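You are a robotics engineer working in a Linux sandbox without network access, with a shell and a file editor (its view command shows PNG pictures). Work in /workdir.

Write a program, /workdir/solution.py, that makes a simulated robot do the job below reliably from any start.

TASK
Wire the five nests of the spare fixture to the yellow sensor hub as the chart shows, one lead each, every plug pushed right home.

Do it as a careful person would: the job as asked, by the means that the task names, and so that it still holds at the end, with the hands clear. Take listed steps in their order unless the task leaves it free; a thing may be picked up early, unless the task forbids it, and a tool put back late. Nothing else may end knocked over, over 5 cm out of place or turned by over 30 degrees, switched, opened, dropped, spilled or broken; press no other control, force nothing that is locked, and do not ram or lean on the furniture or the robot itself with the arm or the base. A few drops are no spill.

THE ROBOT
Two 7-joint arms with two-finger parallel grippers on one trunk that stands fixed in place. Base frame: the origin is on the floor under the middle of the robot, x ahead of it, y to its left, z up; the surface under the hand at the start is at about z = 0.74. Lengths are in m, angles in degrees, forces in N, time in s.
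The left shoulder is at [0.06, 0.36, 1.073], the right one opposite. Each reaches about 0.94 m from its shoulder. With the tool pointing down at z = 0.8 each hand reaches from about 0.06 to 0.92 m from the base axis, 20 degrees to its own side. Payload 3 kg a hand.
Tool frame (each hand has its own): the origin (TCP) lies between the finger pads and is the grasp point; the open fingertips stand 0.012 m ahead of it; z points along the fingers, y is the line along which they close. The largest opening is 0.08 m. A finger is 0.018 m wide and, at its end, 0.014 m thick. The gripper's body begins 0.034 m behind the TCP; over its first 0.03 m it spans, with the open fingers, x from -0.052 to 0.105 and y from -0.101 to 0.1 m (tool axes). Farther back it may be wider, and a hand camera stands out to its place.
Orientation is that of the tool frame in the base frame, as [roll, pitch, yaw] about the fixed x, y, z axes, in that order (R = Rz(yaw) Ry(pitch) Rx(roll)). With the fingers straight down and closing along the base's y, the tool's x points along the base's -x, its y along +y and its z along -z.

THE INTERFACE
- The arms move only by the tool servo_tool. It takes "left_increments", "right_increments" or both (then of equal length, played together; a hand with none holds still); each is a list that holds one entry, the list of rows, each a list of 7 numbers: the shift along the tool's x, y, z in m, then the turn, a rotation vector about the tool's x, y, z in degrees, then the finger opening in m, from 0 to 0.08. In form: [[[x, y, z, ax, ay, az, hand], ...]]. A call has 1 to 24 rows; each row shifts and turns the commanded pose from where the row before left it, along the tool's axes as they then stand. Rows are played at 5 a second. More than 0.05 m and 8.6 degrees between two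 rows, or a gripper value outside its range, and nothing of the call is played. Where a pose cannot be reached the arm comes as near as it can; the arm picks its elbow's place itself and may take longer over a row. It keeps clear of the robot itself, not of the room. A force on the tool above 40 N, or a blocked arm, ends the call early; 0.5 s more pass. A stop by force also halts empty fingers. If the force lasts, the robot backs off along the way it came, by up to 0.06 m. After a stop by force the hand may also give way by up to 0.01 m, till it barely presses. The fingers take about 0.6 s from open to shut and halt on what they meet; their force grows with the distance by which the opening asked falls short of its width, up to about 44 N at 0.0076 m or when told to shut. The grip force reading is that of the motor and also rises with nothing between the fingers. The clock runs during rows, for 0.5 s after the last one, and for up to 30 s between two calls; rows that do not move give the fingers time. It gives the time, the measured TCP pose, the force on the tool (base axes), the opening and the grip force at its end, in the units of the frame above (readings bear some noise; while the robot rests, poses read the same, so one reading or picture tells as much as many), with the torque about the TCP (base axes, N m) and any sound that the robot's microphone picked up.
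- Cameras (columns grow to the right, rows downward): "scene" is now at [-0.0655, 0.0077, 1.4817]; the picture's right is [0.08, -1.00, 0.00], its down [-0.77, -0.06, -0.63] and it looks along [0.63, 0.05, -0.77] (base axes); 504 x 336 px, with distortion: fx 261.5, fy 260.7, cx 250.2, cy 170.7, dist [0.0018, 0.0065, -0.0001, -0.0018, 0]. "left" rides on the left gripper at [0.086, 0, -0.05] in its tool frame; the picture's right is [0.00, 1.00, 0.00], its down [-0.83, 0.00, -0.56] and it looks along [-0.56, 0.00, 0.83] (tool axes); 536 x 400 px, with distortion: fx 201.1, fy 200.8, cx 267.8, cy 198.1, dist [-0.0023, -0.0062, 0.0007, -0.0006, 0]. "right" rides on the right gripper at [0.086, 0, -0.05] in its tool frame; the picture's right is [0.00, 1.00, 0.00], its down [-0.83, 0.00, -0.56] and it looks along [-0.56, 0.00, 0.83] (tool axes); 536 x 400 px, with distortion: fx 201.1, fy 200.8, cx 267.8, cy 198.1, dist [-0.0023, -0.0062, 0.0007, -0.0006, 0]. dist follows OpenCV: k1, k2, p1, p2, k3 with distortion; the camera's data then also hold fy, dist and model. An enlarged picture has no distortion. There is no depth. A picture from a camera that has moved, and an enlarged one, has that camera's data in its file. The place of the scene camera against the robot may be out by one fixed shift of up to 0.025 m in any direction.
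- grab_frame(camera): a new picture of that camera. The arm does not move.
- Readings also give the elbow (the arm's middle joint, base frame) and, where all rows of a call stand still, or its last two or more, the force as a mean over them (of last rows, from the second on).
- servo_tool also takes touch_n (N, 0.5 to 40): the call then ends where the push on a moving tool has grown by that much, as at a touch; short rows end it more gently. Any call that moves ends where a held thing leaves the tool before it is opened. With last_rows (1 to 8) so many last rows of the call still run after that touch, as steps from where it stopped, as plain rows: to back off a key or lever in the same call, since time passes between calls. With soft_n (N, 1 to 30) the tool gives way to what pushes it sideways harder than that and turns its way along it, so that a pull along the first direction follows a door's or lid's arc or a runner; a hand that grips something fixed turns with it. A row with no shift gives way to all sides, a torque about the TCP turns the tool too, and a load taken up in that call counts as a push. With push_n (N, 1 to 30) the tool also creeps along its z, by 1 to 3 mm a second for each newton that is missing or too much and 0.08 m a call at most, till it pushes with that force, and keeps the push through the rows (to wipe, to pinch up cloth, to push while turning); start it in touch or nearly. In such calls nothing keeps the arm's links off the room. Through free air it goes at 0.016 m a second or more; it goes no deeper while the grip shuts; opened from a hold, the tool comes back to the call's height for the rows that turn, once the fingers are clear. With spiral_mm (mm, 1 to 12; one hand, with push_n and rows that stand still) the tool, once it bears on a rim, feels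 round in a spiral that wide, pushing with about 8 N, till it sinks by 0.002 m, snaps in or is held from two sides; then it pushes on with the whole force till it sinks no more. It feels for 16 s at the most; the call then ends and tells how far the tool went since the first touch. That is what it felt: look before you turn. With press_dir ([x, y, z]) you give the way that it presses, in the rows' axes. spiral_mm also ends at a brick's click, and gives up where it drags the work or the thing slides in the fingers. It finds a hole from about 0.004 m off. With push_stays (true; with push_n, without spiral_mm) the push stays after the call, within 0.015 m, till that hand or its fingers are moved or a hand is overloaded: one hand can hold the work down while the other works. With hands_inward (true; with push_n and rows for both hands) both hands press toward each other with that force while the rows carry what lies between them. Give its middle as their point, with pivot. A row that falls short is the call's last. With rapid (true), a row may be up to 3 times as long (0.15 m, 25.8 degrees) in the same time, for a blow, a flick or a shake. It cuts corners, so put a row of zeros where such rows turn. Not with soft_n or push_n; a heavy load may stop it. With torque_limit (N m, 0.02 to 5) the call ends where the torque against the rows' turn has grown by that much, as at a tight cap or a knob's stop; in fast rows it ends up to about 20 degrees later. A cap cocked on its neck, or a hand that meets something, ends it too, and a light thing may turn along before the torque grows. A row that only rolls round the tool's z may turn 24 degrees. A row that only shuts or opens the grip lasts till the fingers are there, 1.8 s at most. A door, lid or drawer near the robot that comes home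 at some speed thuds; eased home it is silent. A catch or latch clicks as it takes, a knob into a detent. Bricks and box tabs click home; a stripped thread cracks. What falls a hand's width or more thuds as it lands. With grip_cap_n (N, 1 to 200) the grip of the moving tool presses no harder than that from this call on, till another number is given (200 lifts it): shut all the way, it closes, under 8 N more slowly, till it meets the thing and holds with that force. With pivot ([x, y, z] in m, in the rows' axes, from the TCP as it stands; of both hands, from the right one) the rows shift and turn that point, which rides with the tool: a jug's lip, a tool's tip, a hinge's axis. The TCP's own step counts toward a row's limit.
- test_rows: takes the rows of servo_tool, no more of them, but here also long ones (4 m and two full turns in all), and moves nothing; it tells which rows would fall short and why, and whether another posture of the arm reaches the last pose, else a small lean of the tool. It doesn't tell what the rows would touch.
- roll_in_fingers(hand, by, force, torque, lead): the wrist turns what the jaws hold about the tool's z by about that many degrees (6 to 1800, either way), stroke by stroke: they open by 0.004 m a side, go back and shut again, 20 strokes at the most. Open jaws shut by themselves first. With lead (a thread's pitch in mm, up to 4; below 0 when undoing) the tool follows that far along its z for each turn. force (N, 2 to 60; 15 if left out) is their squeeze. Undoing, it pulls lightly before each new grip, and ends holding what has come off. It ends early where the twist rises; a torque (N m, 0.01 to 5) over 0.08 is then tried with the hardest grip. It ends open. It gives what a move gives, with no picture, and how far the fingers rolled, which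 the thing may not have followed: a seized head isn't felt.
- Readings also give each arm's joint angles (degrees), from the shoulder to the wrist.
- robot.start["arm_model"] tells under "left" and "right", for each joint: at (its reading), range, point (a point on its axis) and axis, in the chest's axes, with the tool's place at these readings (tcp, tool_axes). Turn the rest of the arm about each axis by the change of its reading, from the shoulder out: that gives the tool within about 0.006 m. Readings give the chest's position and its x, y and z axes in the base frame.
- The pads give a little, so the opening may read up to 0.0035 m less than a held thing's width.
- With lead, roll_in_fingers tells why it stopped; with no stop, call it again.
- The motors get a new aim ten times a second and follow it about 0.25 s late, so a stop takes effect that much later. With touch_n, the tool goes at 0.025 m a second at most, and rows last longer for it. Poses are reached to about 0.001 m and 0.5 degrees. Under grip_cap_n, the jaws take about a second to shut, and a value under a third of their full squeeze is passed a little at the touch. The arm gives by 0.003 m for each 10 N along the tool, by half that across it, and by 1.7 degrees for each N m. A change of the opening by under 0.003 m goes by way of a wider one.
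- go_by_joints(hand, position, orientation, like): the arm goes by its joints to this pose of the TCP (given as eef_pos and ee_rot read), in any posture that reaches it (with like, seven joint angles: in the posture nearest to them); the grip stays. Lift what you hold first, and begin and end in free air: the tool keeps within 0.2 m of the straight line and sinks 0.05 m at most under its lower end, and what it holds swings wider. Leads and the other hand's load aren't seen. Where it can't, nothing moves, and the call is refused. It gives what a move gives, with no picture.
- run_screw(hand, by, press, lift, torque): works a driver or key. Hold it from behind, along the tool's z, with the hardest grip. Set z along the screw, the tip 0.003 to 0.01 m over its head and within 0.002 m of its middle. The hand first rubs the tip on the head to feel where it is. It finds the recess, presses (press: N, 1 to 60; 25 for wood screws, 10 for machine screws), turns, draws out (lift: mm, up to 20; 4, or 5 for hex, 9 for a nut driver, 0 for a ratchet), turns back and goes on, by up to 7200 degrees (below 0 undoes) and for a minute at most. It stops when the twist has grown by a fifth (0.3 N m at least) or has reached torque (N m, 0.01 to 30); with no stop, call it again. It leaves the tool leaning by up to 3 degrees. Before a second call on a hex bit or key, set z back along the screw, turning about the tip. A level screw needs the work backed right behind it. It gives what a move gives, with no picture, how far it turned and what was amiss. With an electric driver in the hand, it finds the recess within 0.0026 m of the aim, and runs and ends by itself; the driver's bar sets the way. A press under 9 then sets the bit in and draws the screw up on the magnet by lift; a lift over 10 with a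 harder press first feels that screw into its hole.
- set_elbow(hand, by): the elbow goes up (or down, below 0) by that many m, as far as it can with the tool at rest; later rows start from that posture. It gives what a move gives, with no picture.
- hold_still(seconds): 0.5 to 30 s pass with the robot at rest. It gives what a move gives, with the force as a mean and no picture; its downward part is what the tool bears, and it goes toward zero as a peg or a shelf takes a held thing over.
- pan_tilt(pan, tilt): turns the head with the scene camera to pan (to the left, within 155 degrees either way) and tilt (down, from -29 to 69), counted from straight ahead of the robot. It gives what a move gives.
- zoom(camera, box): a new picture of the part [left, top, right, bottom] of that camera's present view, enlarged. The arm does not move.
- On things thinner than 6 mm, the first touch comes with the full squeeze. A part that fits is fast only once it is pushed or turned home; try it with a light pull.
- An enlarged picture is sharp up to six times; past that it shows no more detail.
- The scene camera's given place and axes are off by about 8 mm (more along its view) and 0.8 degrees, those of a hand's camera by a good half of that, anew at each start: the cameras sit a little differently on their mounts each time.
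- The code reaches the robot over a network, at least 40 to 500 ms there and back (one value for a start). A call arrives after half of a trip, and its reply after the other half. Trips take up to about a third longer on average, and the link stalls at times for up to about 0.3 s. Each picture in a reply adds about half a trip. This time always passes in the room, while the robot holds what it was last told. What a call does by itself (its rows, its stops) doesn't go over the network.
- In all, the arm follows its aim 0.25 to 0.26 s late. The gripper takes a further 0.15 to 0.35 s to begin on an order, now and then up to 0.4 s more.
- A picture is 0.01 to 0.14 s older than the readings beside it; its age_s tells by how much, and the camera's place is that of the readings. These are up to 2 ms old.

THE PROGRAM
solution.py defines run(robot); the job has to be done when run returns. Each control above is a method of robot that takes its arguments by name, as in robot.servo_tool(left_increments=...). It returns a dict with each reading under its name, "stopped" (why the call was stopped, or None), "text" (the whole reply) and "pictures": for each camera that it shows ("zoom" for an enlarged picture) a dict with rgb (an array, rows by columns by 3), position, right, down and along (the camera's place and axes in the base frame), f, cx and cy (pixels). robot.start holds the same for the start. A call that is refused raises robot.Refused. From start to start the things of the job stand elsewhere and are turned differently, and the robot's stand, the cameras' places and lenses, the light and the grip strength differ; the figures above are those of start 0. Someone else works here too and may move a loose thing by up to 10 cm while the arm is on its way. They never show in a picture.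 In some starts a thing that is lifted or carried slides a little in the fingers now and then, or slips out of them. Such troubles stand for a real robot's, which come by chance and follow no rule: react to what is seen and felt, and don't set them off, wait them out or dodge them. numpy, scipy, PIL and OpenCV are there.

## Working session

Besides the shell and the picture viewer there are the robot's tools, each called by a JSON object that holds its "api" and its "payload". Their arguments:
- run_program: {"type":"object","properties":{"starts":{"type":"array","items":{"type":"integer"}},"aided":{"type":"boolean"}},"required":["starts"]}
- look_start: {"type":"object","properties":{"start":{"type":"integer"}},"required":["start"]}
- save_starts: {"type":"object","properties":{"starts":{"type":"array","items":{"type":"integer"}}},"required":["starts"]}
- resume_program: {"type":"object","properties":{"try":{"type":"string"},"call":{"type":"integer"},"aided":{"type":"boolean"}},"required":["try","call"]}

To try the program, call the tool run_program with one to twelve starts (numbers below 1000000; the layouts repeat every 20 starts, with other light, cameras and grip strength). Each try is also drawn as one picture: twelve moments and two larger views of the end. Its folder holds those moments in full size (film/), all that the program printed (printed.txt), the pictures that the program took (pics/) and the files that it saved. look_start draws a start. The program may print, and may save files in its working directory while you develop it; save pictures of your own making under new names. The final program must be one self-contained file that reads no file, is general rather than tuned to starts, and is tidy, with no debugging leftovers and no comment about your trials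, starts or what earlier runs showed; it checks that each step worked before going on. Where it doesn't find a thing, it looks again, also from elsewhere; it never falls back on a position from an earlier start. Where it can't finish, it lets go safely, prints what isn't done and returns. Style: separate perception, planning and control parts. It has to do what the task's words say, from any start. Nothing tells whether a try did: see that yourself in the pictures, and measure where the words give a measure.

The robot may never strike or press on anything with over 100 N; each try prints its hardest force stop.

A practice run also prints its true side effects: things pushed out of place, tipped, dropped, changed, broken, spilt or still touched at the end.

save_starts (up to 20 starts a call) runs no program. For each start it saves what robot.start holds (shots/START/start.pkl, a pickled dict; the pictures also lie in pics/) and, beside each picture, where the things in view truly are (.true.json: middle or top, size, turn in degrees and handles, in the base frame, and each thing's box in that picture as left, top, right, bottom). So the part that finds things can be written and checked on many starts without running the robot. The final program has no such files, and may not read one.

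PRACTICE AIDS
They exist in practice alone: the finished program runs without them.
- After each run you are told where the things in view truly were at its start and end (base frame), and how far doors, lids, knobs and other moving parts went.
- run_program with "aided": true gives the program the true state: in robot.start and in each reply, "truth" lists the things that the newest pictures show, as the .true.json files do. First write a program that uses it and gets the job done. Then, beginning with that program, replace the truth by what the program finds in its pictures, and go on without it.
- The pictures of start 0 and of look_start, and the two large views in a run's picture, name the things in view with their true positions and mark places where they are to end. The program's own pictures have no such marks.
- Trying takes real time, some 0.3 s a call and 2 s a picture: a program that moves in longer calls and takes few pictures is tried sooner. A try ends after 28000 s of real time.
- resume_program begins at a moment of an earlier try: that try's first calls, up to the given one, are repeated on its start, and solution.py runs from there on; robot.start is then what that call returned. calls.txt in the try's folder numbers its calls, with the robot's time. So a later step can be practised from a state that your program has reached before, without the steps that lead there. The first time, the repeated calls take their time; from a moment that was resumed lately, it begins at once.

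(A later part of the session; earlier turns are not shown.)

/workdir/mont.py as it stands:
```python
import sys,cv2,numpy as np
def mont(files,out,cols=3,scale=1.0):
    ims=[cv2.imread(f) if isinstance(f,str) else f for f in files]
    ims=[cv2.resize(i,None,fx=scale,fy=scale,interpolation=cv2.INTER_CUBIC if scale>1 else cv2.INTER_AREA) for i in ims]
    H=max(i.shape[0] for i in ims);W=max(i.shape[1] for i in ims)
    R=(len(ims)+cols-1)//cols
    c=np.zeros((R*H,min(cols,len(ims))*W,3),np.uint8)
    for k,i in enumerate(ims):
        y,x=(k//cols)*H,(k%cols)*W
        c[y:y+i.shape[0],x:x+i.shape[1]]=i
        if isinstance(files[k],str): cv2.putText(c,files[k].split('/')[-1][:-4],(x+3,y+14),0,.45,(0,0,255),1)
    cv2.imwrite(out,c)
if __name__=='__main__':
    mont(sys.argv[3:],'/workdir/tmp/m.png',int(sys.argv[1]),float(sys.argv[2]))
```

```bash
cd /workdir; cat src/4_job.py; cat src/dev.py; cat lib.py; cat show.sh
```

```text
# ----------------------------------------------------------------------------------- the job

def survey(arms, cameras):
    """Find the sockets and read the chart. Gives the bench and the pairs of sockets to join."""
    arms.park(*HANDS)
    hub = find_hub(cameras.frame("scene"))
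    for pan, tilt in ((0, 50), (15, 55), (-15, 45)):
        if hub is None:
            cameras.turn_head(pan, tilt)
            hub = find_hub(cameras.frame("scene"))
    if hub is None:
        raise Trouble("the hub is not to be seen")
    sockets = measure_sockets(arms, cameras, hub)
    forward = unit(np.cross(sockets[0] - sockets[4], UP))
    cameras.errors["scene"][:3] = cameras.whole("scene").axes @ ((sockets[7] - 0.009 * forward - hub) * [1, 1, 0])
    lines, foot = study_chart(arms, cameras, sockets[2])
    return Bench(sockets, foot), [(nest, 5 + socket) for nest, socket in lines]


def measure_sockets(arms, cameras, hub):
    sightings = []
    for spare in (0, 1, 2):
        for hand in HANDS:
            for pose in survey_poses(hand, hub, spare):
                arms.attempt({hand: pose})
                arms.rest(0.7)
                view = cameras.frame(hand)
                sightings.append((hand, view, find_rings(view, hub + [0.06, 0, 0])))
            arms.park(hand)
        found = locate_sockets(sightings, hub)
        if found:
            cameras.errors.update(found[1])
            return found[0]
    raise Trouble("the sockets are not to be seen")


def study_chart(arms, cameras, middle_nest):
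    """The chart's lines, and the two ends of its lower edge."""
    for shift in (0, 0.12, -0.12):
        view = cameras.around("scene", middle_nest + [0.27, shift, 0.1], (0.05, 0.26, 0.13))
        flat = chart_homography(view.rgb)
        if flat is None:
            continue
        corners = chart_corners(flat) - [view.picture["cx"], view.picture["cy"]]
        view = cameras.zoom("scene", view.eye + corners / view.picture["f"] @ view.axes[:2] + view.axes[2], 1.05)
        flat = chart_homography(view.rgb)
        lines = None if flat is None else read_chart(view.rgb, flat)
        if lines:
            return lines, view.on_table(chart_corners(flat)[:2])
    raise Trouble("the chart cannot be read")


class Wiring:
    """Wires one pair of sockets after another, choosing each step from what the hands hold."""

    def __init__(self, arms, cameras, bench):
        self.arms, self.cameras, self.bench = arms, cameras, bench
        self.filled = set()
        self.ready = set()
        self.missed = []
        self.station = None

    def holders(self):
        self.arms.rest()
        holders = [hand for hand in HANDS if self.arms.holds(hand)]
        self.ready &= set(holders)
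        return holders

    def join(self, ends):
        troubles = 0
        while not self.filled.issuperset(ends):
            try:
                self.next_step(ends)
            except Trouble as trouble:
                print(f"{names(ends)}: {trouble}")
                troubles += 1
                if troubles > 12:
                    raise

    def next_step(self, ends):
        holders, seated = self.holders(), self.filled.intersection(ends)
        sockets = share_sockets(self.bench, ends)
        if seated:
            hand = next(hand for hand in HANDS if sockets[hand] not in seated)
            if hand in self.ready:
                self.plug_in(hand, sockets[hand])
            else:
                self.unplug(OTHER[hand], sockets)
        elif not holders:
            self.pick()
        elif len(holders) == 1:
            self.hold_up(holders[0])
            self.catch(OTHER[holders[0]])
        elif len(self.ready) < 2:
            self.hand_over(min(HANDS, key=lambda hand: hand in self.ready))
        else:
            hand = min(HANDS, key=sockets.get)
            self.carry(sockets, hand)
            self.plug_in(hand, sockets[hand])

    # Taking a lead from the table

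    def table_views(self):
        """For each hand, a view of the table on its side and the part of it to search."""
        views = {}
        for hand in HANDS:
            inner = self.bench.hub[1] + 0.12 * SIDE[hand]
            middle = np.array([self.bench.hub[0] + 0.11, (inner + 0.62 * SIDE[hand]) / 2, TABLE_Z])
            reach = (0.24, abs(middle[1] - inner))
            views[hand] = self.cameras.around("scene", middle, (0.2, reach[1] - 0.03, 0)), middle, reach
        return views

    def misses_at(self, place):
        return sum(np.linalg.norm(place - missed) < 0.03 for missed in self.missed)

    def pick(self):
        """Take a lead by a plug, the one next to the fixture first; else lay one out anew."""
        self.arms.park(*HANDS)
        obstacles, views, choices = self.bench.obstacles(self.filled), self.table_views(), []
        for hand in HANDS:
            for plug in find_lying_plugs(*views[hand]):
                grasp = plan_plug_grasp(hand, plug, obstacles)
                if grasp and self.misses_at(plug.middle) < 2:
                    distance = abs(plug.middle[1] - self.bench.hub[1])
                    choices.append((0.3 * grasp.cost + 3 * self.misses_at(plug.middle) + 4 * distance, plug, grasp))
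        if not choices:
            return self.lay_out_anew(views, obstacles)
        _, plug, grasp = min(choices, key=lambda choice: choice[0])
        self.missed.append(plug.middle)
        self.station = plan_station(self.bench, grasp.hand)
        self.take_plug(plug, grasp, obstacles)
        self.lift(grasp.hand)
        self.missed.pop()

    def lay_out_anew(self, views, obstacles):
        """Pinch a loose cable, lift its lead and lay it down where there is room."""
        arms, places = self.arms, []
        for hand, (view, middle, reach) in views.items():
            grid = plane_grid(middle, reach, 0.004).reshape(-1, 3)
            for place in grid[view.cable_at(grid) & view.shows(grid)]:
                if place[0] < self.bench.hub[0] + 0.25:
                    room = min(clearance(place, obstacles), 0.1)
                    places.append((self.misses_at(place) * 0.1 - room, hand, place))
        if not places:
            raise Trouble("no loose lead is to be seen")
        _, hand, place = min(places, key=lambda choice: choice[0])
        self.missed.append(place)
        views = []
        for yaw, slant in ((-90, -10), (-30, -10), (-150, -10), (-90, -45)):
            arms.attempt({hand: looking_pose(place, yaw * SIDE[hand], slant, 0.33)})
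            arms.rest()
            views.append(self.cameras.around(hand, place + 0.03 * UP, (0.08, 0.08, 0.03)))
        grasps = [plan_cable_grasp(hand, *piece, obstacles) for piece in find_cable(views, place, 0.08)]
        grasp = min(filter(None, grasps), default=None,
                    key=lambda grasp: grasp.cost + 2 * self.misses_at(grasp.pose.at))
        if grasp is None:
            raise Trouble("the cable has no room round it")
        self.missed.append(grasp.pose.at)
        arms.move({hand: grasp.pose.placed([*grasp.pose.at[:2], 1.0])}, opening={hand: grasp.opening})
        self.close_on_table(grasp)
        if not arms.holds(hand):
            raise Trouble("the fingers missed the cable")
        self.lift(hand)
        self.lay_down(hand)

    def lift(self, hand):
        """Raise a lead till it hangs free. One that is caught fast is put back."""
        arms, start = self.arms, self.arms.pose[hand]
        top = Pose([min(start.at[0], 0.62), start.at[1], TABLE_Z + 0.5], start.yaw, 15 * level(0))
        for goal in (start.shifted(0.1 * UP), top):
            if not arms.attempt({hand: goal}, 0.1, touch_n=5):
                if arms.holds(hand):
                    arms.attempt({hand: start.shifted(0.02 * UP)}, 0.1)
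                arms.grip(hand, 0.03)
                raise Trouble("the lead is caught or has slipped out")

    def lay_down(self, hand):
        arms = self.arms
        for pose in laying_poses(self.bench, hand):
            arms.move({hand: pose}, 0.12)
        arms.attempt({hand: arms.pose[hand].shifted(-0.04 * UP)}, 0.05, touch_n=2.5)
        arms.grip(hand, 0.04)
        arms.park(hand)

    def take_plug(self, plug, grasp, obstacles):
        arms, hand = self.arms, grasp.hand
        above = Pose(grasp.pose.at, grasp.pose.yaw)
        arms.move({hand: above.shifted(0.27 * UP)}, opening={hand: 0.08})
        arms.move({hand: above.shifted(0.1 * UP)})
        arms.rest()
        view = self.cameras.around(hand, plug.middle, (0.07, 0.07, 0))
        seen = find_lying_plugs(view, plug.middle, (0.06, 0.06))
        grasps = [plan_plug_grasp(hand, near, obstacles, view.cable_at) for near in seen]
        grasp = min(filter(None, grasps), key=lambda grasp: grasp.cost, default=None)
        if grasp is None or grasp.cost > 6:
            raise Trouble("from close by, the plug is gone or has no room round it")
        self.close_on_table(grasp)
        if not 0.011 < arms.gap(hand) < 0.0165:
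            gap = arms.gap(hand)
            arms.grip(hand, grasp.opening)
            raise Trouble(f"the fingers closed to {gap * 1000:.0f} mm, not on a plug")

    def close_on_table(self, grasp):
        """Feel down to the table with the fingertips, then shut them."""
        arms, hand, pose = self.arms, grasp.hand, grasp.pose
        arms.move({hand: pose.shifted(0.06 * UP)}, opening={hand: grasp.opening})
        arms.move({hand: pose.shifted(0.022 * UP)}, 0.1)
        arms.rest()
        arms.attempt({hand: pose.shifted(0.004 * UP)}, 0.025, touch_n=3)
        if arms.pose[hand].at[2] < pose.at[2] + 0.005:
            arms.attempt({hand: pose.shifted(-0.004 * UP)}, 0.012, touch_n=3)
        arms.rest()
        if arms.pose[hand].at[2] > pose.at[2] + 0.0035:
            raise Trouble("the hand touched something above the table")
        arms.move({hand: arms.pose[hand].shifted(0.0006 * UP)})
        arms.grip(hand, 0)

    # Getting both plugs into the fingers at the right slant

    def hold_up(self, hand):
        """Let the lead hang from this hand at the station."""
        arms, goal = self.arms, hold_pose(hand, self.station)
        if np.linalg.norm(arms.pose[hand].at - goal.at) < 0.02:
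            return
        arms.park(OTHER[hand])
        arms.rise(hand, TABLE_Z + 0.5, speed=0.1, touch_n=5)
        arms.move({hand: goal}, 0.12)

    def steady_plug(self, hand, place):
        """Where the hanging plug is, once it has stopped swinging."""
        places = []
        for look in range(14):
            self.arms.rest((0.5, 0.85)[look % 2] if look < 6 else 2 + 0.35 * (look % 2))
            reach = 0.03 if places else 0.045
            plug = find_hanging_plug(self.cameras.around(hand, place, (0.015, 0.015, reach + 0.025)), place, reach)
            if plug:
                places.append(plug.middle)
                place = np.mean(places[-4:], axis=0)
                if len(places) > 2 and np.ptp(places[-3:], axis=0).max() < 0.005:
                    return np.mean(places[-3:], axis=0)
            elif look > len(places) + 2:
                break
        if len(places) < 4:
            raise Trouble("the hanging plug is not to be seen from close by")
        return place

    def catch(self, hand):
        """Take the hanging plug at a slant, and measure how it lies in the fingers."""
        arms = self.arms
        for back, up, aside in ((0.12, 0.04, 0.024), (0.16, 0.02, -0.04), (0.16, 0.08, 0.07)):
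            arms.move({hand: catch_pose(hand, self.station, back, up, aside)}, opening={hand: 0.08})
            arms.rest(2)
            plug = find_hanging_plug(self.cameras.frame(hand), self.station, 0.09)
            if plug:
                break
        else:
            raise Trouble("no plug hangs at the station")
        arms.move({hand: catch_pose(hand, plug.middle, 0.07, 0.015, 0.024)}, 0.15)
        place = self.steady_plug(hand, plug.middle)
        arms.move({hand: catch_pose(hand, place, aside=0.024)}, 0.08)
        arms.move({hand: catch_pose(hand, place)}, 0.03, opening={hand: 0.032})
        arms.grip(hand, 0)
        arms.rest()
        if not (0.012 < arms.gap(hand) < 0.016 and grip_is_good(find_held_plug([self.cameras.in_fingers(hand)]))):
            arms.grip(hand, 0.08)
            raise Trouble("the caught plug does not lie well in the fingers")
        self.ready.add(hand)

    def hand_over(self, hand):
        """Let go of this hand's plug, so that it hangs from the other hand."""
        arms, holder = self.arms, OTHER[hand]
        arms.move({each: halfway_pose(each, self.station) for each in HANDS})
        arms.move({holder: hold_pose(holder, self.station), hand: catch_pose(hand, self.station, 0.02, 0.07)})
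        if not arms.holds(holder):
            raise Trouble("the upper plug slipped out")
        arms.grip(hand, 0.03)
        arms.rest(1.5)
        arms.grip(hand, 0.08)

    # Plugging

    def carry(self, sockets, first):
        """Bring the first plug over its socket, and the second to where it waits."""
        arms, second = self.arms, OTHER[first]
        goals = {first: plugging_pose(first, USUAL_GRIP, self.bench, sockets[first]).shifted(0.18 * UP),
                 second: waiting_pose(second, self.bench, sockets)}
        arms.move({hand: goals[hand].towards(arms.pose[hand], 0.5).placed(
            self.station + [0, 0.13 * SIDE[hand], 0.17]) for hand in HANDS})
        arms.move({hand: goals[hand].shifted(0.12 * UP) for hand in HANDS})
        arms.move(goals)

    def plug_in(self, hand, socket):
        """Push the held plug home, try it by a light pull and let go of it."""
        arms, grip = self.arms, USUAL_GRIP
        for spiral in (4, 6, 8):
            views = []
            for height in (0.12, 0.035):
                arms.move({hand: plugging_pose(hand, grip, self.bench, socket).shifted(height * UP)}, 0.15)
                arms.rest()
                views.append(self.cameras.in_fingers(hand))
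            grip = find_held_plug(views)
            if not (arms.holds(hand) and grip_is_good(grip)):
                break
            if self.push_home(hand, plugging_pose(hand, grip, self.bench, socket), spiral):
                self.filled.add(socket)
                return self.withdraw(hand)
        self.ready.discard(hand)
        arms.rise(hand, 1.0)
        raise Trouble("the plug does not go home" if grip_is_good(grip) else "the plug has shifted in the fingers")

    def push_home(self, hand, mouth, spiral):
        arms = self.arms
        arms.move({hand: mouth.shifted(0.015 * UP)}, 0.06)
        arms.rest()
        arms.attempt({hand: mouth.shifted(0.003 * UP)}, 0.025, touch_n=4)
        arms.press(hand, 20, spiral_mm=spiral)
        if mouth.at[2] - arms.pose[hand].at[2] < 0.007:
            return False
        if arms.attempt({hand: arms.pose[hand].shifted(0.003 * UP)}, 0.003, touch_n=3.5):
            return False
        arms.press(hand, 18)
        return True

    def withdraw(self, hand):
        arms = self.arms
        arms.grip(hand, 0.028)
        pose = arms.pose[hand]
        arms.attempt({hand: pose.shifted(-0.03 * pose.axes[:, 2] - 0.015 * level(pose.yaw))}, 0.05, touch_n=6)
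        arms.attempt({hand: arms.pose[hand].shifted(0.09 * UP - 0.02 * level(pose.yaw))}, 0.05, touch_n=6)
        arms.park(hand)

    def unplug(self, hand, sockets):
        """Take a seated plug out again, to start afresh with its lead."""
        arms, other = self.arms, OTHER[hand]
        if arms.holds(other):
            arms.move({other: waiting_pose(other, self.bench, sockets)})
        else:
            arms.park(other)
        seat = plugging_pose(hand, USUAL_GRIP, self.bench, sockets[hand]).shifted(-PIN_LENGTH * UP)
        outside = seat.shifted(0.035 * (UP - level(seat.yaw)))
        arms.rise(hand, 1.0)
        arms.move({hand: outside.shifted(0.2 * UP)}, opening={hand: 0.036})
        arms.move({hand: outside.shifted(0.06 * UP)}, 0.15)
        arms.rest()
        for goal in (outside, seat):
            arms.move({hand: goal}, 0.05, touch_n=8)
        arms.grip(hand, 0)
        if not 0.012 < arms.gap(hand) < 0.0165:
            self.withdraw(hand)
            raise Trouble("the fingers did not close on the seated plug")
        self.filled.discard(sockets[hand])
        arms.move({hand: seat.shifted(0.03 * UP)}, 0.03)
        arms.rise(hand, 1.0, speed=0.1, touch_n=5)
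        if grip_is_good(find_held_plug([self.cameras.in_fingers(hand)])):
            self.ready.add(hand)


def names(ends):
    return f"nest {ends[0] + 1} to hub {'ABCDE'[ends[1] - 5]}"


def run(robot):
    arms = Arms(robot)
    cameras = Cameras(robot, arms)
    bench, pairs = survey(arms, cameras)
    wiring = Wiring(arms, cameras, bench)
    for ends in sorted(pairs, key=lambda ends: abs(ends[0] - 1.9)):
        wiring.join(ends)
    arms.park(*HANDS)


# ---- development wrapper (not part of the solution)
import sys as _sys, pickle as _pickle, traceback as _tb, os as _os, builtins as _bi
def log(*a):
    with open('log.txt','a') as f: _bi.print(*a,file=f)
def print(*a): log('PRINT',*a); _bi.print(*a)
def mm(x): return np.round(np.array(x,float)*1000,1).tolist()
_SPY=None
class Spy:
    def __init__(s,r): s._r=r; s.start=r.start; s.Refused=r.Refused; s.n=0; s.truth=None; s.state=None; s.last=''; _os.makedirs('p',exist_ok=True)
    def __getattr__(s,name):
        def call(**kw):
            f=_sys._getframe(1); tags=[]
            while f and f.f_code.co_name not in('run',): 
                if f.f_code.co_name[0]!='<': tags.append(f.f_code.co_name)
                f=f.f_back
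            tag='/'.join(t for t in tags[::-1] if t not in('play','move','attempt','join','next_step','frame','zoom','around','wire_all','main'))
            try: r=getattr(s._r,name)(**kw)
            except Exception as e: log('REFUSED',name,tag,e); raise
            s.n+=1
            if name in('zoom','grab_frame'):
                p=list(r['pictures'].values())[0]; s.truth=r.get('truth')
                fn=f"p/{s.n:04d}_{tag.replace('/','-')[-40:]}_{kw.get('camera')}"; s.last=fn[2:6]
                cv2.imwrite(fn+'.png',p['rgb'][:,:,::-1])
                _pickle.dump(dict(cam={k:v for k,v in p.items() if k!='rgb'},truth=s.truth,state=s.state),open(fn+'.pkl','wb'))
                return r
            s.state={k:v for k,v in r.items() if k not in('pictures','text','truth')}
            hs=[h for h in HANDS if h+'_increments' in kw or kw.get('hand')==h]
            opt={k:v for k,v in kw.items() if 'increments' not in k and k not in('press_dir','position','orientation','like')}
            if 'time_s' in r and name!='hold_still':
                log(f"#{s.n} t{r['time_s']} {tag} {name if name!='servo_tool' else ''}{opt or ''}",*[f"{h[0].upper()}{len(kw.get(h+'_increments',[[]])[0])} {[int(round(v*1000)) for v in r[h+'_eef_pos']]} F{[round(v) for v in r[h+'_wrist_force']]} g{r[h+'_finger_gap']*1000:.1f} J{[int(v) for v in r[h+'_joint angles']]}".replace(', ',',') for h in hs])
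            for l in r['text'].split('\n'):
                if not l.startswith(('time_s','left_','right_','chest','head pan','left joints','right joints')): log('   TEXT',l.replace('the force on the tool changed by as much as was asked; the commanded pose now lies on the row\'s line, as far along as the tool got','touch'))
            return r
        return call
def true_plugs(): return [t for t in _SPY.truth or [] if t['name']=='sensor plug']
def _err(q):
    T=true_plugs()
    if not T: return ''
    t=min(T,key=lambda t:np.linalg.norm(t['centre']-q.at(.028))); return f"err{mm(q.at(.028)-t['centre'])}"
def _hook(name,after):
    f=globals()[name]
    def g(*a,**k):
        r=f(*a,**k); after(r,*a); return r
    globals()[name]=g
_hook('find_lying_plugs',lambda r,v,around,reach:log(' LYING',_SPY.last,len(r),'of',len([t for t in true_plugs() if (abs(np.array(t['centre'])-around)[:2]<reach).all() and t['centre'][2]<.76]),[f"{[int(x) for x in mm(q.middle[:2])]} h{heading_of(q.axis):.0f} {_err(q)}" for q in r]))
_hook('find_hanging_plug',lambda r,v,around,reach:log(' HANG',_SPY.last,r and f"{mm(r.middle)} {_err(r)}",'' if r else [(t['centre'],t['tilt']) for t in true_plugs() if np.linalg.norm(t['centre']-around)<.15]))
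def _held(r,views,*a):
    st=_SPY.state; out=''
    h=min(HANDS,key=lambda h:np.linalg.norm(np.array(st[h+'_eef_pos'])-_SPY.eye))
    R=Rotation.from_euler('xyz',st[h+'_ee_rot'],degrees=True).as_matrix(); o=np.array(st[h+'_eef_pos'])
    if true_plugs():
        t=min(true_plugs(),key=lambda t:np.linalg.norm(t['centre']-o)); out=f"true {mm((t['centre']-o)@R)} tilt {t['tilt']}"
    log(' HELD',_SPY.last,h,r and f"{mm(r.at(.028))} slant {slant_of(r):.1f} tilt {np.degrees(np.arccos(-(R@r.axis)[2])):.0f}",out)
_hook('find_held_plug',_held)
def _cal(r,*a):
    log(' CAL',r and (mm(r[0][[2,7]]),{h:(mm(e[:3]),np.degrees(e[3:]).round(2).tolist()) for h,e in r[1].items()}),[len(s[2]) for s in a[0]])
    if r: _pickle.dump(r,open('cal.pkl','wb'))
_hook('locate_sockets',_cal)
_hook('read_chart',lambda r,*a:log(' CHART',_SPY.last,r))
_hook('survey',lambda r,*a:(log(' BENCH',mm(r[0].chart_foot),mm(a[1].errors['scene'][:3])),_pickle.dump((r[0].sockets,r[0].chart_foot,a[1].errors),open('bench.pkl','wb'))))
_zoom=Cameras.zoom
def zoom(self,*a):
    v=_zoom(self,*a); _SPY.eye=v.eye; return v
Cameras.zoom=zoom
main=run
def run(robot):
    global _SPY
    _SPY=Spy(robot)
    try: main(_SPY)
    except Exception: log(_tb.format_exc()); _bi.print(_tb.format_exc()[-300:])
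    log('END',_SPY.state and _SPY.state['time_s'])
_hook('find_cable',lambda r,*a:log(' CABLE',_SPY.last,len(r),mm(a[1]),r and (mm(np.min([x[0] for x in r],0)),mm(np.max([x[0] for x in r],0)))))
import pickle,glob,time,sys
exec(''.join(open(f'/workdir/src/{n}.py').read() for n in('0_head','1_perc','2_plan')))
def old(f):
    d=pickle.load(open(f,'rb')); return list(d['pictures'].values())[0],d
def new(f):
    f=f[:-4]; d=pickle.load(open(f+'.pkl','rb')); p=dict(d['cam'],rgb=cv2.imread(f+'.png')[:,:,::-1].copy()); return p,d
def mm(x): return np.round(np.array(x,float)*1000,1).tolist()
np.set_printoptions(suppress=True,linewidth=170,precision=4)
def T(d): return [t for t in d['truth'] if t['name']=='sensor plug']
def tc(q): return q.at(.028)
def in_tool(p,st,h):
    R=Rotation.from_euler('xyz',st[h+'_ee_rot'],degrees=True).as_matrix(); o=np.array(st[h+'_eef_pos'])
    return dict(p,position=(p['position']-o)@R,**{k:p[k]@R for k in('right','down','along')}),R,o
def draw(v,plugs,cols=((0,0,255),(0,255,0),(255,0,0)),im=None):
    im=v.rgb[:,:,::-1].copy() if im is None else im
    for q,c in zip(plugs,cols):
        for u in v.project(plug_outline(q,v.eye)[0]): cv2.circle(im,tuple(np.round(u*16).astype(int).tolist()),20,c,-1,cv2.LINE_AA,4)
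    return im
from mont import mont
#!/bin/bash
# show.sh RUN FROM TO : compact log between two call numbers
awk -v a=$2 -v b=$3 '/^#/{n=substr($1,2)+0} n>=a&&n<=b' runs/$1/log.txt | sed -e 's/; the commanded pose is now the measured one//' -e "s/'//g" | cut -c1-${4:-190}
```

```bash
cd /workdir; ls runs/ runs/016_start8 runs/016_start8/film; grep -n "heard\|PRINT\|END" runs/016_start8/log.txt | cut -c1-160 | head -40; nproc; free -g
```

```text
runs/:
002_start1
003_start0
004_start0
005_start0
006_start0
007_start0
007_start4
007_start8
008_start0
009_start0
010_start0
011_start0
012_start0
013_start0
014_start0
015_start0
016_start0
016_start13
016_start4
016_start8

runs/016_start8:
bench.pkl
cal.pkl
calls.txt
film
film.png
log.txt
p
pics
printed.txt
solution.py

runs/016_start8/film:
00_0s.png
01_40s.png
02_92s.png
03_144s.png
04_204s.png
05_294s.png
06_459s.png
07_638s.png
08_794s.png
09_932s.png
10_1157s.png
11_1305s.png
84:   TEXT heard: snap
101:   TEXT heard: snap
176:   TEXT heard: snap
195:   TEXT heard: snap
218:PRINT nest 4 to hub B: the hand touched something above the table
287:   TEXT heard: snap
297:   TEXT heard: pop
306:   TEXT heard: snap
329:PRINT nest 1 to hub D: the hand touched something above the table
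343:PRINT nest 1 to hub D: the hand touched something above the table
401:   TEXT heard: snap
419:   TEXT heard: snap
483:   TEXT heard: snap
500:   TEXT heard: snap
511:END 1304.8
2
               total        used        free      shared  buff/cache   available
Mem:               3           0           3           0           0           3
Swap:              0           0           0
```

```bash
cd /workdir; ./show.sh 016_start0 30 140 170
```

```text
#32 t60.4 g/survey/measure_sockets/park/rise  R5 [512,-64,1029] F[-1,1,0] g80.3 J[24,6,-1,117,34,70,57]
#33 t64.6 g/survey/measure_sockets/park  R18 [480,-283,1064] F[0,0,-1] g80.3 J[16,-14,-10,134,12,70,-19]
#34 t68.8 g/survey/measure_sockets/park  R18 [449,-500,1099] F[0,0,0] g80.3 J[14,-28,-30,139,-15,67,-96]
 CAL ([[518.5, 10.2, 774.3], [433.6, 20.0, 774.2]], {left: ([2.8, -3.6, 1.9], [-0.01, -0.24, 0.7]), right: ([4.3, -0.9, 0.3], [0.1, -0.28, 0.01])}) [10, 10, 10, 10, 9, 10
 CHART 0036 [(0, 3), (1, 0), (2, 4), (3, 1), (4, 2)]
 BENCH [[707.5, 279.0, 740.0], [850.3, -133.6, 740.0]] [-22.0, -0.3, 0.2]
#38 t71.5 pick/park  L2 [450,500,1100] F[0,1,1] g80.2 J[10,-27,-27,139,-13,66,-98] R2 [450,-499,1099] F[-1,0,0] g80.3 J[14,-29,-30,139,-15,66,-96]
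 LYING 0040 6 of 6 [[591, 292] h-13 err[3.3, 0.1, -0.1], [657, 313] h-13 err[2.5, 0.3, -0.1], [605, 398] h-12 err[2.6, -0.1, -0.1], [705, 466] h-28 err[0.2, -1.1, -0.1], 
 LYING 0040 2 of 4 [[710, -235] h38 err[9.0, -0.2, -0.1], [636, -397] h-35 err[11.0, -2.1, -0.1]]
#41 t77.3 pick/take_plug  L13 [491,439,1061] F[0,0,0] g80.2 J[24,-21,-32,139,-13,59,-140]
#42 t80.5 pick/take_plug  L13 [533,376,1021] F[-1,0,-1] g80.2 J[36,-11,-37,136,-8,52,-186]
#43 t82.7 pick/take_plug  L8 [532,376,853] F[-1,1,0] g80.2 J[36,13,-36,142,17,27,-205]
 LYING 0045 1 of 1 [[536, 375] h-12 err[-0.1, -0.7, -0.1]]
#46 t85.2 pick/take_plug/close_on_table  L2 [539,376,811] F[0,0,0] g28.0 J[24,20,-23,139,20,23,-208]
#47 t86.6 pick/take_plug/close_on_table  L4 [537,375,773] F[0,0,0] g28.0 J[15,25,-13,139,19,17,-207]
#49 t89.9 pick/take_plug/close_on_table {touch_n: 3} L8 [539,377,756] F[0,0,0] g28.0 J[2,27,-3,138,6,13,-198]
#50 t91.5 pick/take_plug/close_on_table {touch_n: 3} L7 [538,377,752] F[1,0,1] g28.0 J[-2,27,0,138,-1,13,-192]
   TEXT stopped in row 5 (left hand): touch
#53 t94.7 pick/take_plug/close_on_table  L2 [540,376,753] F[0,0,0] g28.0 J[-4,28,1,138,-3,13,-190]
#54 t96.3 pick/take_plug/close_on_table/grip  L3 [540,376,753] F[0,1,0] g13.6 J[-4,28,1,138,-3,13,-190]
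#55 t101.4 pick/lift {touch_n: 5} L11 [540,376,852] F[1,1,-1] g13.6 J[-6,11,4,141,-2,26,-191]
#56 t110.6 pick/lift {touch_n: 5} L20 [539,375,1046] F[0,0,0] g13.5 J[-6,-13,4,139,1,46,-194]
#57 t119.8 pick/lift {touch_n: 5} L20 [538,376,1240] F[0,0,0] g13.6 J[-6,-23,3,122,2,66,-195]
#59 t121.9 hold_up/park  R2 [449,-500,1100] F[0,0,0] g80.3 J[14,-29,-30,139,-15,66,-96]
#60 t126.3 hold_up  L19 [508,271,1441] F[0,0,0] g13.5 J[66,-57,-39,127,-9,33,-205]
#61 t129.9 catch  R15 [467,-162,1081] F[0,0,0] g80.3 J[33,-21,-10,141,10,51,-68]
#62 t133.5 catch  R15 [485,178,1062] F[-1,0,0] g80.3 J[46,14,4,109,24,32,-47]
 HANG 0064 [503.0, 293.0, 966.7] err[2.0, 7.9, -3.3] 
#65 t138.1 catch  R6 [517,219,992] F[0,0,0] g80.3 J[48,27,3,100,25,29,-49]
 HANG 0067 [501.1, 285.0, 970.1] err[0.1, 0.0, 0.1] 
 HANG 0069 [501.0, 284.9, 970.1] err[0.0, -0.1, 0.1] 
 HANG 0071 [501.1, 284.9, 970.1] err[0.1, -0.1, 0.1] 
#72 t144.5 catch  R8 [524,280,982] F[1,-1,0] g80.3 J[51,37,2,86,21,32,-43]
#73 t147.4 catch  R9 [500,284,982] F[-1,0,0] g32.4 J[52,35,2,89,21,30,-41]
#74 t149.0 catch/grip  R3 [500,284,982] F[0,0,0] g13.7 J[52,35,2,89,21,30,-41]
 HELD 0076 right [4.2, 0.5, 11.0] slant 30.2 tilt 2 true [3.2, 0.3, 12.0] tilt 2
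#78 t156.3 hand_over  L21 [483,432,1210] F[1,0,0] g13.6 J[45,-60,-54,139,-5,55,-154] R21 [483,169,1210] F[0,0,0] g13.8 J[37,0,14,116,18,15,-118]
#79 t161.1 hand_over  L21 [480,323,1091] F[-1,-1,0] g13.6 J[35,-31,-37,144,11,55,-84] R21 [507,330,1439] F[0,0,-1] g13.8 J[50,28,11,55,-25,27,-158]
#80 t162.7 hand_over/grip  L3 [480,322,1091] F[0,0,0] g30.4 J[35,-31,-37,144,11,55,-84]
#82 t166.8 hand_over/grip  L3 [480,322,1091] F[0,0,0] g80.0 J[35,-31,-37,144,11,55,-84]
#84 t169.6 catch  L5 [486,424,1060] F[1,0,0] g80.0 J[33,-26,-49,141,10,58,-98]
 HANG 0086 [474.5, 229.2, 1055.5] err[2.5, -32.8, -0.5] 
#87 t174.8 catch  L9 [487,303,1083] F[1,0,0] g80.0 J[37,-29,-36,145,14,52,-85]
 HANG 0089 [474.8, 248.2, 1054.2] err[0.8, -9.7, -1.8] 
 HANG 0091 [468.2, 263.2, 1056.3] err[1.2, 1.2, 0.3] 
 HANG 0093 [468.8, 260.4, 1056.2] err[1.7, 1.4, 0.2] 
 HANG 0095 [466.3, 240.6, 1056.1] err[0.2, 2.6, 0.1] 
 HANG 0097 [465.7, 241.9, 1056.1] err[0.6, 1.9, 0.1] 
 HANG 0099 [468.1, 235.8, 1056.1] err[0.0, -0.2, 0.1] 
 HANG 0101 [472.6, 242.4, 1056.0] err[-0.4, -1.6, 0.0] 
 HANG 0103 [476.2, 248.7, 1056.0] err[1.2, -0.3, -0.0] 
 HANG 0105 [467.9, 242.3, 1056.1] err[1.9, -0.8, 0.1] 
 HANG 0107 [475.4, 247.8, 1055.9] err[1.4, -0.2, -0.1] 
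 HANG 0109 [469.2, 244.1, 1056.1] err[1.1, -0.9, 0.1] 
 HANG 0111 [473.7, 244.0, 1056.1] err[0.6, -1.0, 0.1] 
 HANG 0113 [471.4, 245.9, 1056.0] err[0.4, -1.1, 0.0] 
#114 t206.2 catch  L8 [495,251,1066] F[0,0,-1] g80.0 J[41,-24,-34,145,18,47,-82]
#115 t209.4 catch  L9 [470,247,1067] F[0,0,0] g32.3 J[39,-29,-31,149,16,46,-80]
#116 t210.8 catch/grip  L3 [470,247,1067] F[0,0,1] g14.2 J[39,-29,-31,149,16,46,-80]
 HELD 0118 left [3.8, 0.2, 10.2] slant 23.4 tilt 5 true [3.9, 0.2, 10.6] tilt 2
#120 t216.8 carry  L15 [478,339,1123] F[0,0,0] g14.1 J[38,-29,-38,135,3,70,-102] R15 [496,250,1310] F[0,0,0] g13.7 J[50,10,4,93,-17,22,-105]
#121 t220.4 carry  L15 [485,431,1180] F[0,-1,-1] g14.1 J[43,-24,-48,116,-4,91,-130] R15 [485,170,1180] F[1,0,0] g13.7 J[50,3,0,113,-15,24,-52]
#122 t224.0 carry  L15 [502,221,1146] F[1,1,0] g14.1 J[56,-8,-41,113,6,89,-139] R15 [460,-30,1145] F[0,0,0] g13.7 J[44,-19,-4,137,-9,36,-10]
#123 t227.6 carry  L15 [518,10,1114] F[0,1,0] g14.1 J[60,22,-35,84,24,102,-155] R15 [436,-230,1109] F[0,0,0] g13.7 J[25,-36,-3,151,-10,51,27]
#124 t229.4 carry  L6 [520,11,996] F[0,1,-1] g14.1 J[60,27,-33,95,26,88,-160] R6 [436,-230,989] F[-1,0,0] g13.7 J[22,-25,-3,162,-13,29,30]
#125 t231.1 plug_in  L5 [519,9,935] F[0,0,0] g14.1 J[60,31,-33,98,29,81,-163]
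#128 t234.1 plug_in  L6 [520,10,850] F[0,-1,0] g14.1 J[58,39,-30,99,33,74,-166]
 HELD 0130 left [5.8, 0.3, 9.5] slant 29.1 tilt 2 true [3.8, 0.2, 10.2] tilt 0
#131 t236.9 plug_in/push_home  L4 [517,11,829] F[0,0,0] g14.1 J[56,41,-28,98,34,75,-167]
#133 t239.8 plug_in/push_home {touch_n: 4} L6 [518,10,815] F[0,-1,1] g14.1 J[56,43,-27,97,34,74,-167]
#134 t246.3 plug_in/push_home/press {push_n: 20, spiral_mm: 4} L8 [521,10,801] F[-1,0,2] g14.1 J[54,45,-25,95,34,73,-167]
   TEXT the left tool went since the first touch: [0.0029, 0.0, -0.0115]
   TEXT heard: snap
   TEXT stopped in row 8 (left hand): it sank and bears again, or is held from two sides
#136 t249.4 plug_in/push_home {touch_n: 3.5} L11 [521,10,801] F[0,-1,0] g14.1 J[54,45,-25,95,34,73,-167]
   TEXT stopped in row 7 (left hand): touch
#138 t252.7 plug_in/push_home/press {push_n: 18} L8 [522,10,801] F[-6,4,18] g14.1 J[53,45,-25,95,34,74,-167]
#140 t256.0 plug_in/withdraw/grip  L3 [522,10,801] F[0,0,1] g28.1 J[53,45,-25,95,33,74,-167]
```

```bash
cd /workdir; sed -n 268,312p runs/016_start8/log.txt | sed -e "s/'//g" | cut -c1-200; ls runs/016_start8/p | sed -n 1,200p | tr '\n' ' ' | cut -c1-3500
```

```text
 HANG 0382 [525.8, -207.2, 1039.6] err[-1.2, 1.9, 0.6] 
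 HANG 0384 [525.8, -211.0, 1039.4] err[-1.3, 1.0, 0.4] 
 HANG 0386 [526.1, -213.7, 1039.2] err[-1.0, 0.3, 0.2] 
#387 t711.7 catch  R12 [549,-216,1051] F[0,0,0] g79.7 J[63,-14,-51,136,22,43,-83]
#388 t714.9 catch  R9 [526,-212,1052] F[-2,0,0] g32.3 J[60,-19,-47,141,18,41,-80]
#389 t716.4 catch/grip  R3 [526,-212,1052] F[0,0,0] g14.2 J[60,-19,-47,141,18,41,-80]
 HELD 0391 right [3.9, 0.5, 11.3] slant 25.6 tilt 4 true [3.2, -0.4, 11.5] tilt 2
#393 t722.3 carry  L15 [544,-218,1311] F[0,1,-1] g14.1 J[21,12,31,91,-21,23,-108] R15 [528,-304,1116] F[0,0,0] g14.2 J[57,-23,-52,128,3,66,-98]
#394 t725.9 carry  L15 [533,-136,1180] F[1,0,0] g14.1 J[21,4,25,112,-12,23,-59] R15 [532,-396,1180] F[-1,0,0] g14.2 J[62,-19,-62,109,-2,90,-127]
#395 t729.5 carry  L15 [507,11,1145] F[-1,0,0] g14.1 J[15,-12,21,128,1,36,-20] R15 [550,-239,1147] F[0,0,-1] g14.2 J[75,3,-67,103,12,93,-148]
#396 t733.0 carry  L15 [483,160,1111] F[0,0,0] g14.1 J[3,-24,22,140,3,49,23] R15 [569,-81,1115] F[1,0,0] g14.2 J[63,30,-52,79,29,108,-168]
#397 t734.8 carry  L6 [482,158,991] F[0,0,0] g14.1 J[0,-13,26,149,-2,29,29] R6 [569,-83,994] F[0,0,0] g14.2 J[65,35,-51,91,32,94,-173]
#398 t736.3 plug_in  R5 [569,-82,935] F[0,1,0] g14.2 J[64,39,-48,94,35,88,-175]
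#401 t739.2 plug_in  R6 [568,-83,849] F[0,-1,1] g14.2 J[62,46,-45,96,40,81,-178]
 HELD 0403 right [4.5, 0.6, 11.0] slant 23.7 tilt 4 true [3.3, -0.1, 11.3] tilt 1
#404 t742.0 plug_in/push_home  R4 [568,-81,828] F[0,0,0] g14.1 J[63,47,-44,99,41,75,-179]
#406 t744.6 plug_in/push_home {touch_n: 4} R5 [567,-81,818] F[1,0,-1] g14.1 J[62,48,-43,98,41,74,-179]
#407 t750.3 plug_in/push_home/press {push_n: 20, spiral_mm: 4} R8 [569,-82,802] F[0,0,1] g14.1 J[61,49,-41,98,41,72,-179]
   TEXT the right tool went since the first touch: [0.0003, -0.0001, -0.0058]
   TEXT heard: snap
   TEXT stopped in row 8 (right hand): it sank and bears again, or is held from two sides; the commanded pose is now the measured one
#409 t752.9 plug_in/push_home {touch_n: 3.5} R11 [569,-82,802] F[1,0,0] g14.1 J[61,49,-41,98,41,72,-179]
   TEXT stopped in row 5 (right hand): touch
#411 t756.1 plug_in/push_home/press {push_n: 18} R8 [570,-83,802] F[-3,-1,15] g14.1 J[60,49,-41,98,41,73,-179]
#413 t759.1 plug_in/withdraw/grip  R3 [570,-83,802] F[0,0,0] g27.6 J[60,49,-41,98,41,72,-178]
#414 t761.8 plug_in/withdraw {touch_n: 6} R8 [596,-82,822] F[-1,0,-1] g27.6 J[57,49,-40,92,39,76,-177]
#415 t764.8 plug_in/withdraw {touch_n: 6} R19 [602,-82,853] F[-2,3,-2] g27.6 J[58,47,-42,91,38,79,-176]
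   TEXT stopped in row 10 (right hand): touch
#417 t768.0 plug_in/withdraw/park/rise  R8 [603,-83,1031] F[0,-1,0] g27.6 J[59,35,-48,83,30,96,-170]
   TEXT heard: pop
#418 t774.0 plug_in/withdraw/park  R23 [456,-504,1099] F[0,1,0] g80.0 J[40,-39,-51,136,-30,73,-84]
#420 t777.0 plug_in  L7 [481,74,936] F[1,0,0] g14.1 J[-11,1,43,144,-55,18,83]
#423 t779.9 plug_in  L6 [481,73,850] F[0,0,0] g14.1 J[-5,19,36,138,-89,23,111]
 HELD 0425 left [2.7, 0.8, 13.9] slant 29.2 tilt 2 true [-1.8, 0.6, 15.2] tilt 7
#426 t782.9 plug_in/push_home  L4 [479,76,832] F[0,-1,0] g14.1 J[-3,21,34,137,-97,24,118]
#428 t785.7 plug_in/push_home {touch_n: 4} L6 [478,73,818] F[1,0,-1] g14.1 J[-15,29,47,137,-102,32,118]
#429 t793.9 plug_in/push_home/press {push_n: 20, spiral_mm: 4} L8 [472,74,803] F[1,-1,0] g14.1 J[-26,40,58,137,-110,44,119]
   TEXT the left tool went since the first touch: [-0.0043, 0.0011, -0.0114]
   TEXT heard: snap
   TEXT stopped in row 8 (left hand): it sank and bears again, or is held from two sides; the commanded pose is now the measured one
#431 t796.2 plug_in/push_home {touch_n: 3.5} L11 [472,74,803] F[1,-1,1] g14.1 J[-27,41,59,138,-110,45,118]
   TEXT stopped in row 4 (left hand): touch
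#433 t799.5 plug_in/push_home/press {push_n: 18} L8 [472,74,803] F[0,3,18] g14.1 J[-27,41,59,138,-111,45,119]
#435 t802.3 plug_in/withdraw/grip  L3 [472,74,803] F[-1,0,0] g27.9 J[-28,42,60,138,-111,46,118]
#436 t804.9 plug_in/withdraw {touch_n: 6} L8 [442,75,824] F[1,0,1] g27.9 J[-34,41,68,143,-109,49,118]
0002_g-survey_scene.pkl 0002_g-survey_scene.png 0005_g-survey-measure_sockets_left.pkl 0005_g-survey-measure_sockets_left.png 0008_g-survey-measure_sockets_left.pkl 0008_g-survey-measure_sockets_left.png 0011_g-survey-measure_sockets_left.pkl 0011_g-survey-measure_sockets_left.png 0014_g-survey-measure_sockets_left.pkl 0014_g-survey-measure_sockets_left.png 0020_g-survey-measure_sockets_right.pkl 0020_g-survey-measure_sockets_right.png 0023_g-survey-measure_sockets_right.pkl 0023_g-survey-measure_sockets_right.png 0026_g-survey-measure_sockets_right.pkl 0026_g-survey-measure_sockets_right.png 0029_g-survey-measure_sockets_right.pkl 0029_g-survey-measure_sockets_right.png 0033_g-survey-study_chart_scene.pkl 0033_g-survey-study_chart_scene.png 0034_g-survey-study_chart_scene.pkl 0034_g-survey-study_chart_scene.png 0037_pick-table_views_scene.pkl 0037_pick-table_views_scene.png 0038_pick-table_views_scene.pkl 0038_pick-table_views_scene.png 0043_pick-take_plug_left.pkl 0043_pick-take_plug_left.png 0062_catch_right.pkl 0062_catch_right.png 0065_catch-steady_plug_right.pkl 0065_catch-steady_plug_right.png 0067_catch-steady_plug_right.pkl 0067_catch-steady_plug_right.png 0069_catch-steady_plug_right.pkl 0069_catch-steady_plug_right.png 0074_catch-in_fingers_right.pkl 0074_catch-in_fingers_right.png 0084_catch_left.pkl 0084_catch_left.png 0087_catch-steady_plug_left.pkl 0087_catch-steady_plug_left.png 0089_catch-steady_plug_left.pkl 0089_catch-steady_plug_left.png 0091_catch-steady_plug_left.pkl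 0091_catch-steady_plug_left.png 0093_catch-steady_plug_left.pkl 0093_catch-steady_plug_left.png 0095_catch-steady_plug_left.pkl 0095_catch-steady_plug_left.png 0097_catch-steady_plug_left.pkl 0097_catch-steady_plug_left.png 0099_catch-steady_plug_left.pkl 0099_catch-steady_plug_left.png 0101_catch-steady_plug_left.pkl 0101_catch-steady_plug_left.png 0103_catch-steady_plug_left.pkl 0103_catch-steady_plug_left.png 0105_catch-steady_plug_left.pkl 0105_catch-steady_plug_left.png 0107_catch-steady_plug_left.pkl 0107_catch-steady_plug_left.png 0109_catch-steady_plug_left.pkl 0109_catch-steady_plug_left.png 0114_catch-in_fingers_left.pkl 0114_catch-in_fingers_left.png 0123_plug_in-in_fingers_left.pkl 0123_plug_in-in_fingers_left.png 0126_plug_in-in_fingers_left.pkl 0126_plug_in-in_fingers_left.png 0144_plug_in-in_fingers_right.pkl 0144_plug_in-in_fingers_right.png 0147_plug_in-in_fingers_right.pkl 0147_plug_in-in_fingers_right.png 0164_pick-table_views_scene.pkl 0164_pick-table_views_scene.png 0165_pick-table_views_scene.pkl 0165_pick-table_views_scene.png 0169_pick-take_plug_right.pkl 0169_pick-take_plug_right.png 0188_catch_left.pkl 0188_catch_left.png 0191_catch-steady_plug_left.pkl 0191_catch-steady_plug_left.png 0193_catch-steady_plug_left.pkl 0193_catch-steady_plug_left.png 0195_catch-steady_plug_left.pkl 0195_catch-steady_plug_left.png 0200_catch-in_fingers_left.pkl 0200_catch-in_fingers_left.png 0210_catch_right.pkl 0210_catch_right.png 0213_catch-steady_plug_right.pkl 0213_catch-steady_plug_right.png 0215_catch-steady_plug_right.pkl 0215_catch-steady_plug_right.png 0217_catch-steady_plug_right.pkl 0217_catch-steady_plug_right.png 0219_catch-steady_plug_right.pkl 0219_catch-steady_plug_right.png 0221_catch-steady_plug_right.pkl 0221_catch-steady_plug_right.png 0223_catch-steady_plug_right.pkl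 0223_catch-steady_plug_right.png 0225_catch-steady_plug_right.pkl 0225_catch-steady_plug_right.png 0227_catch-steady_plug_right.pkl 0227_catch-steady_plug_right.
```

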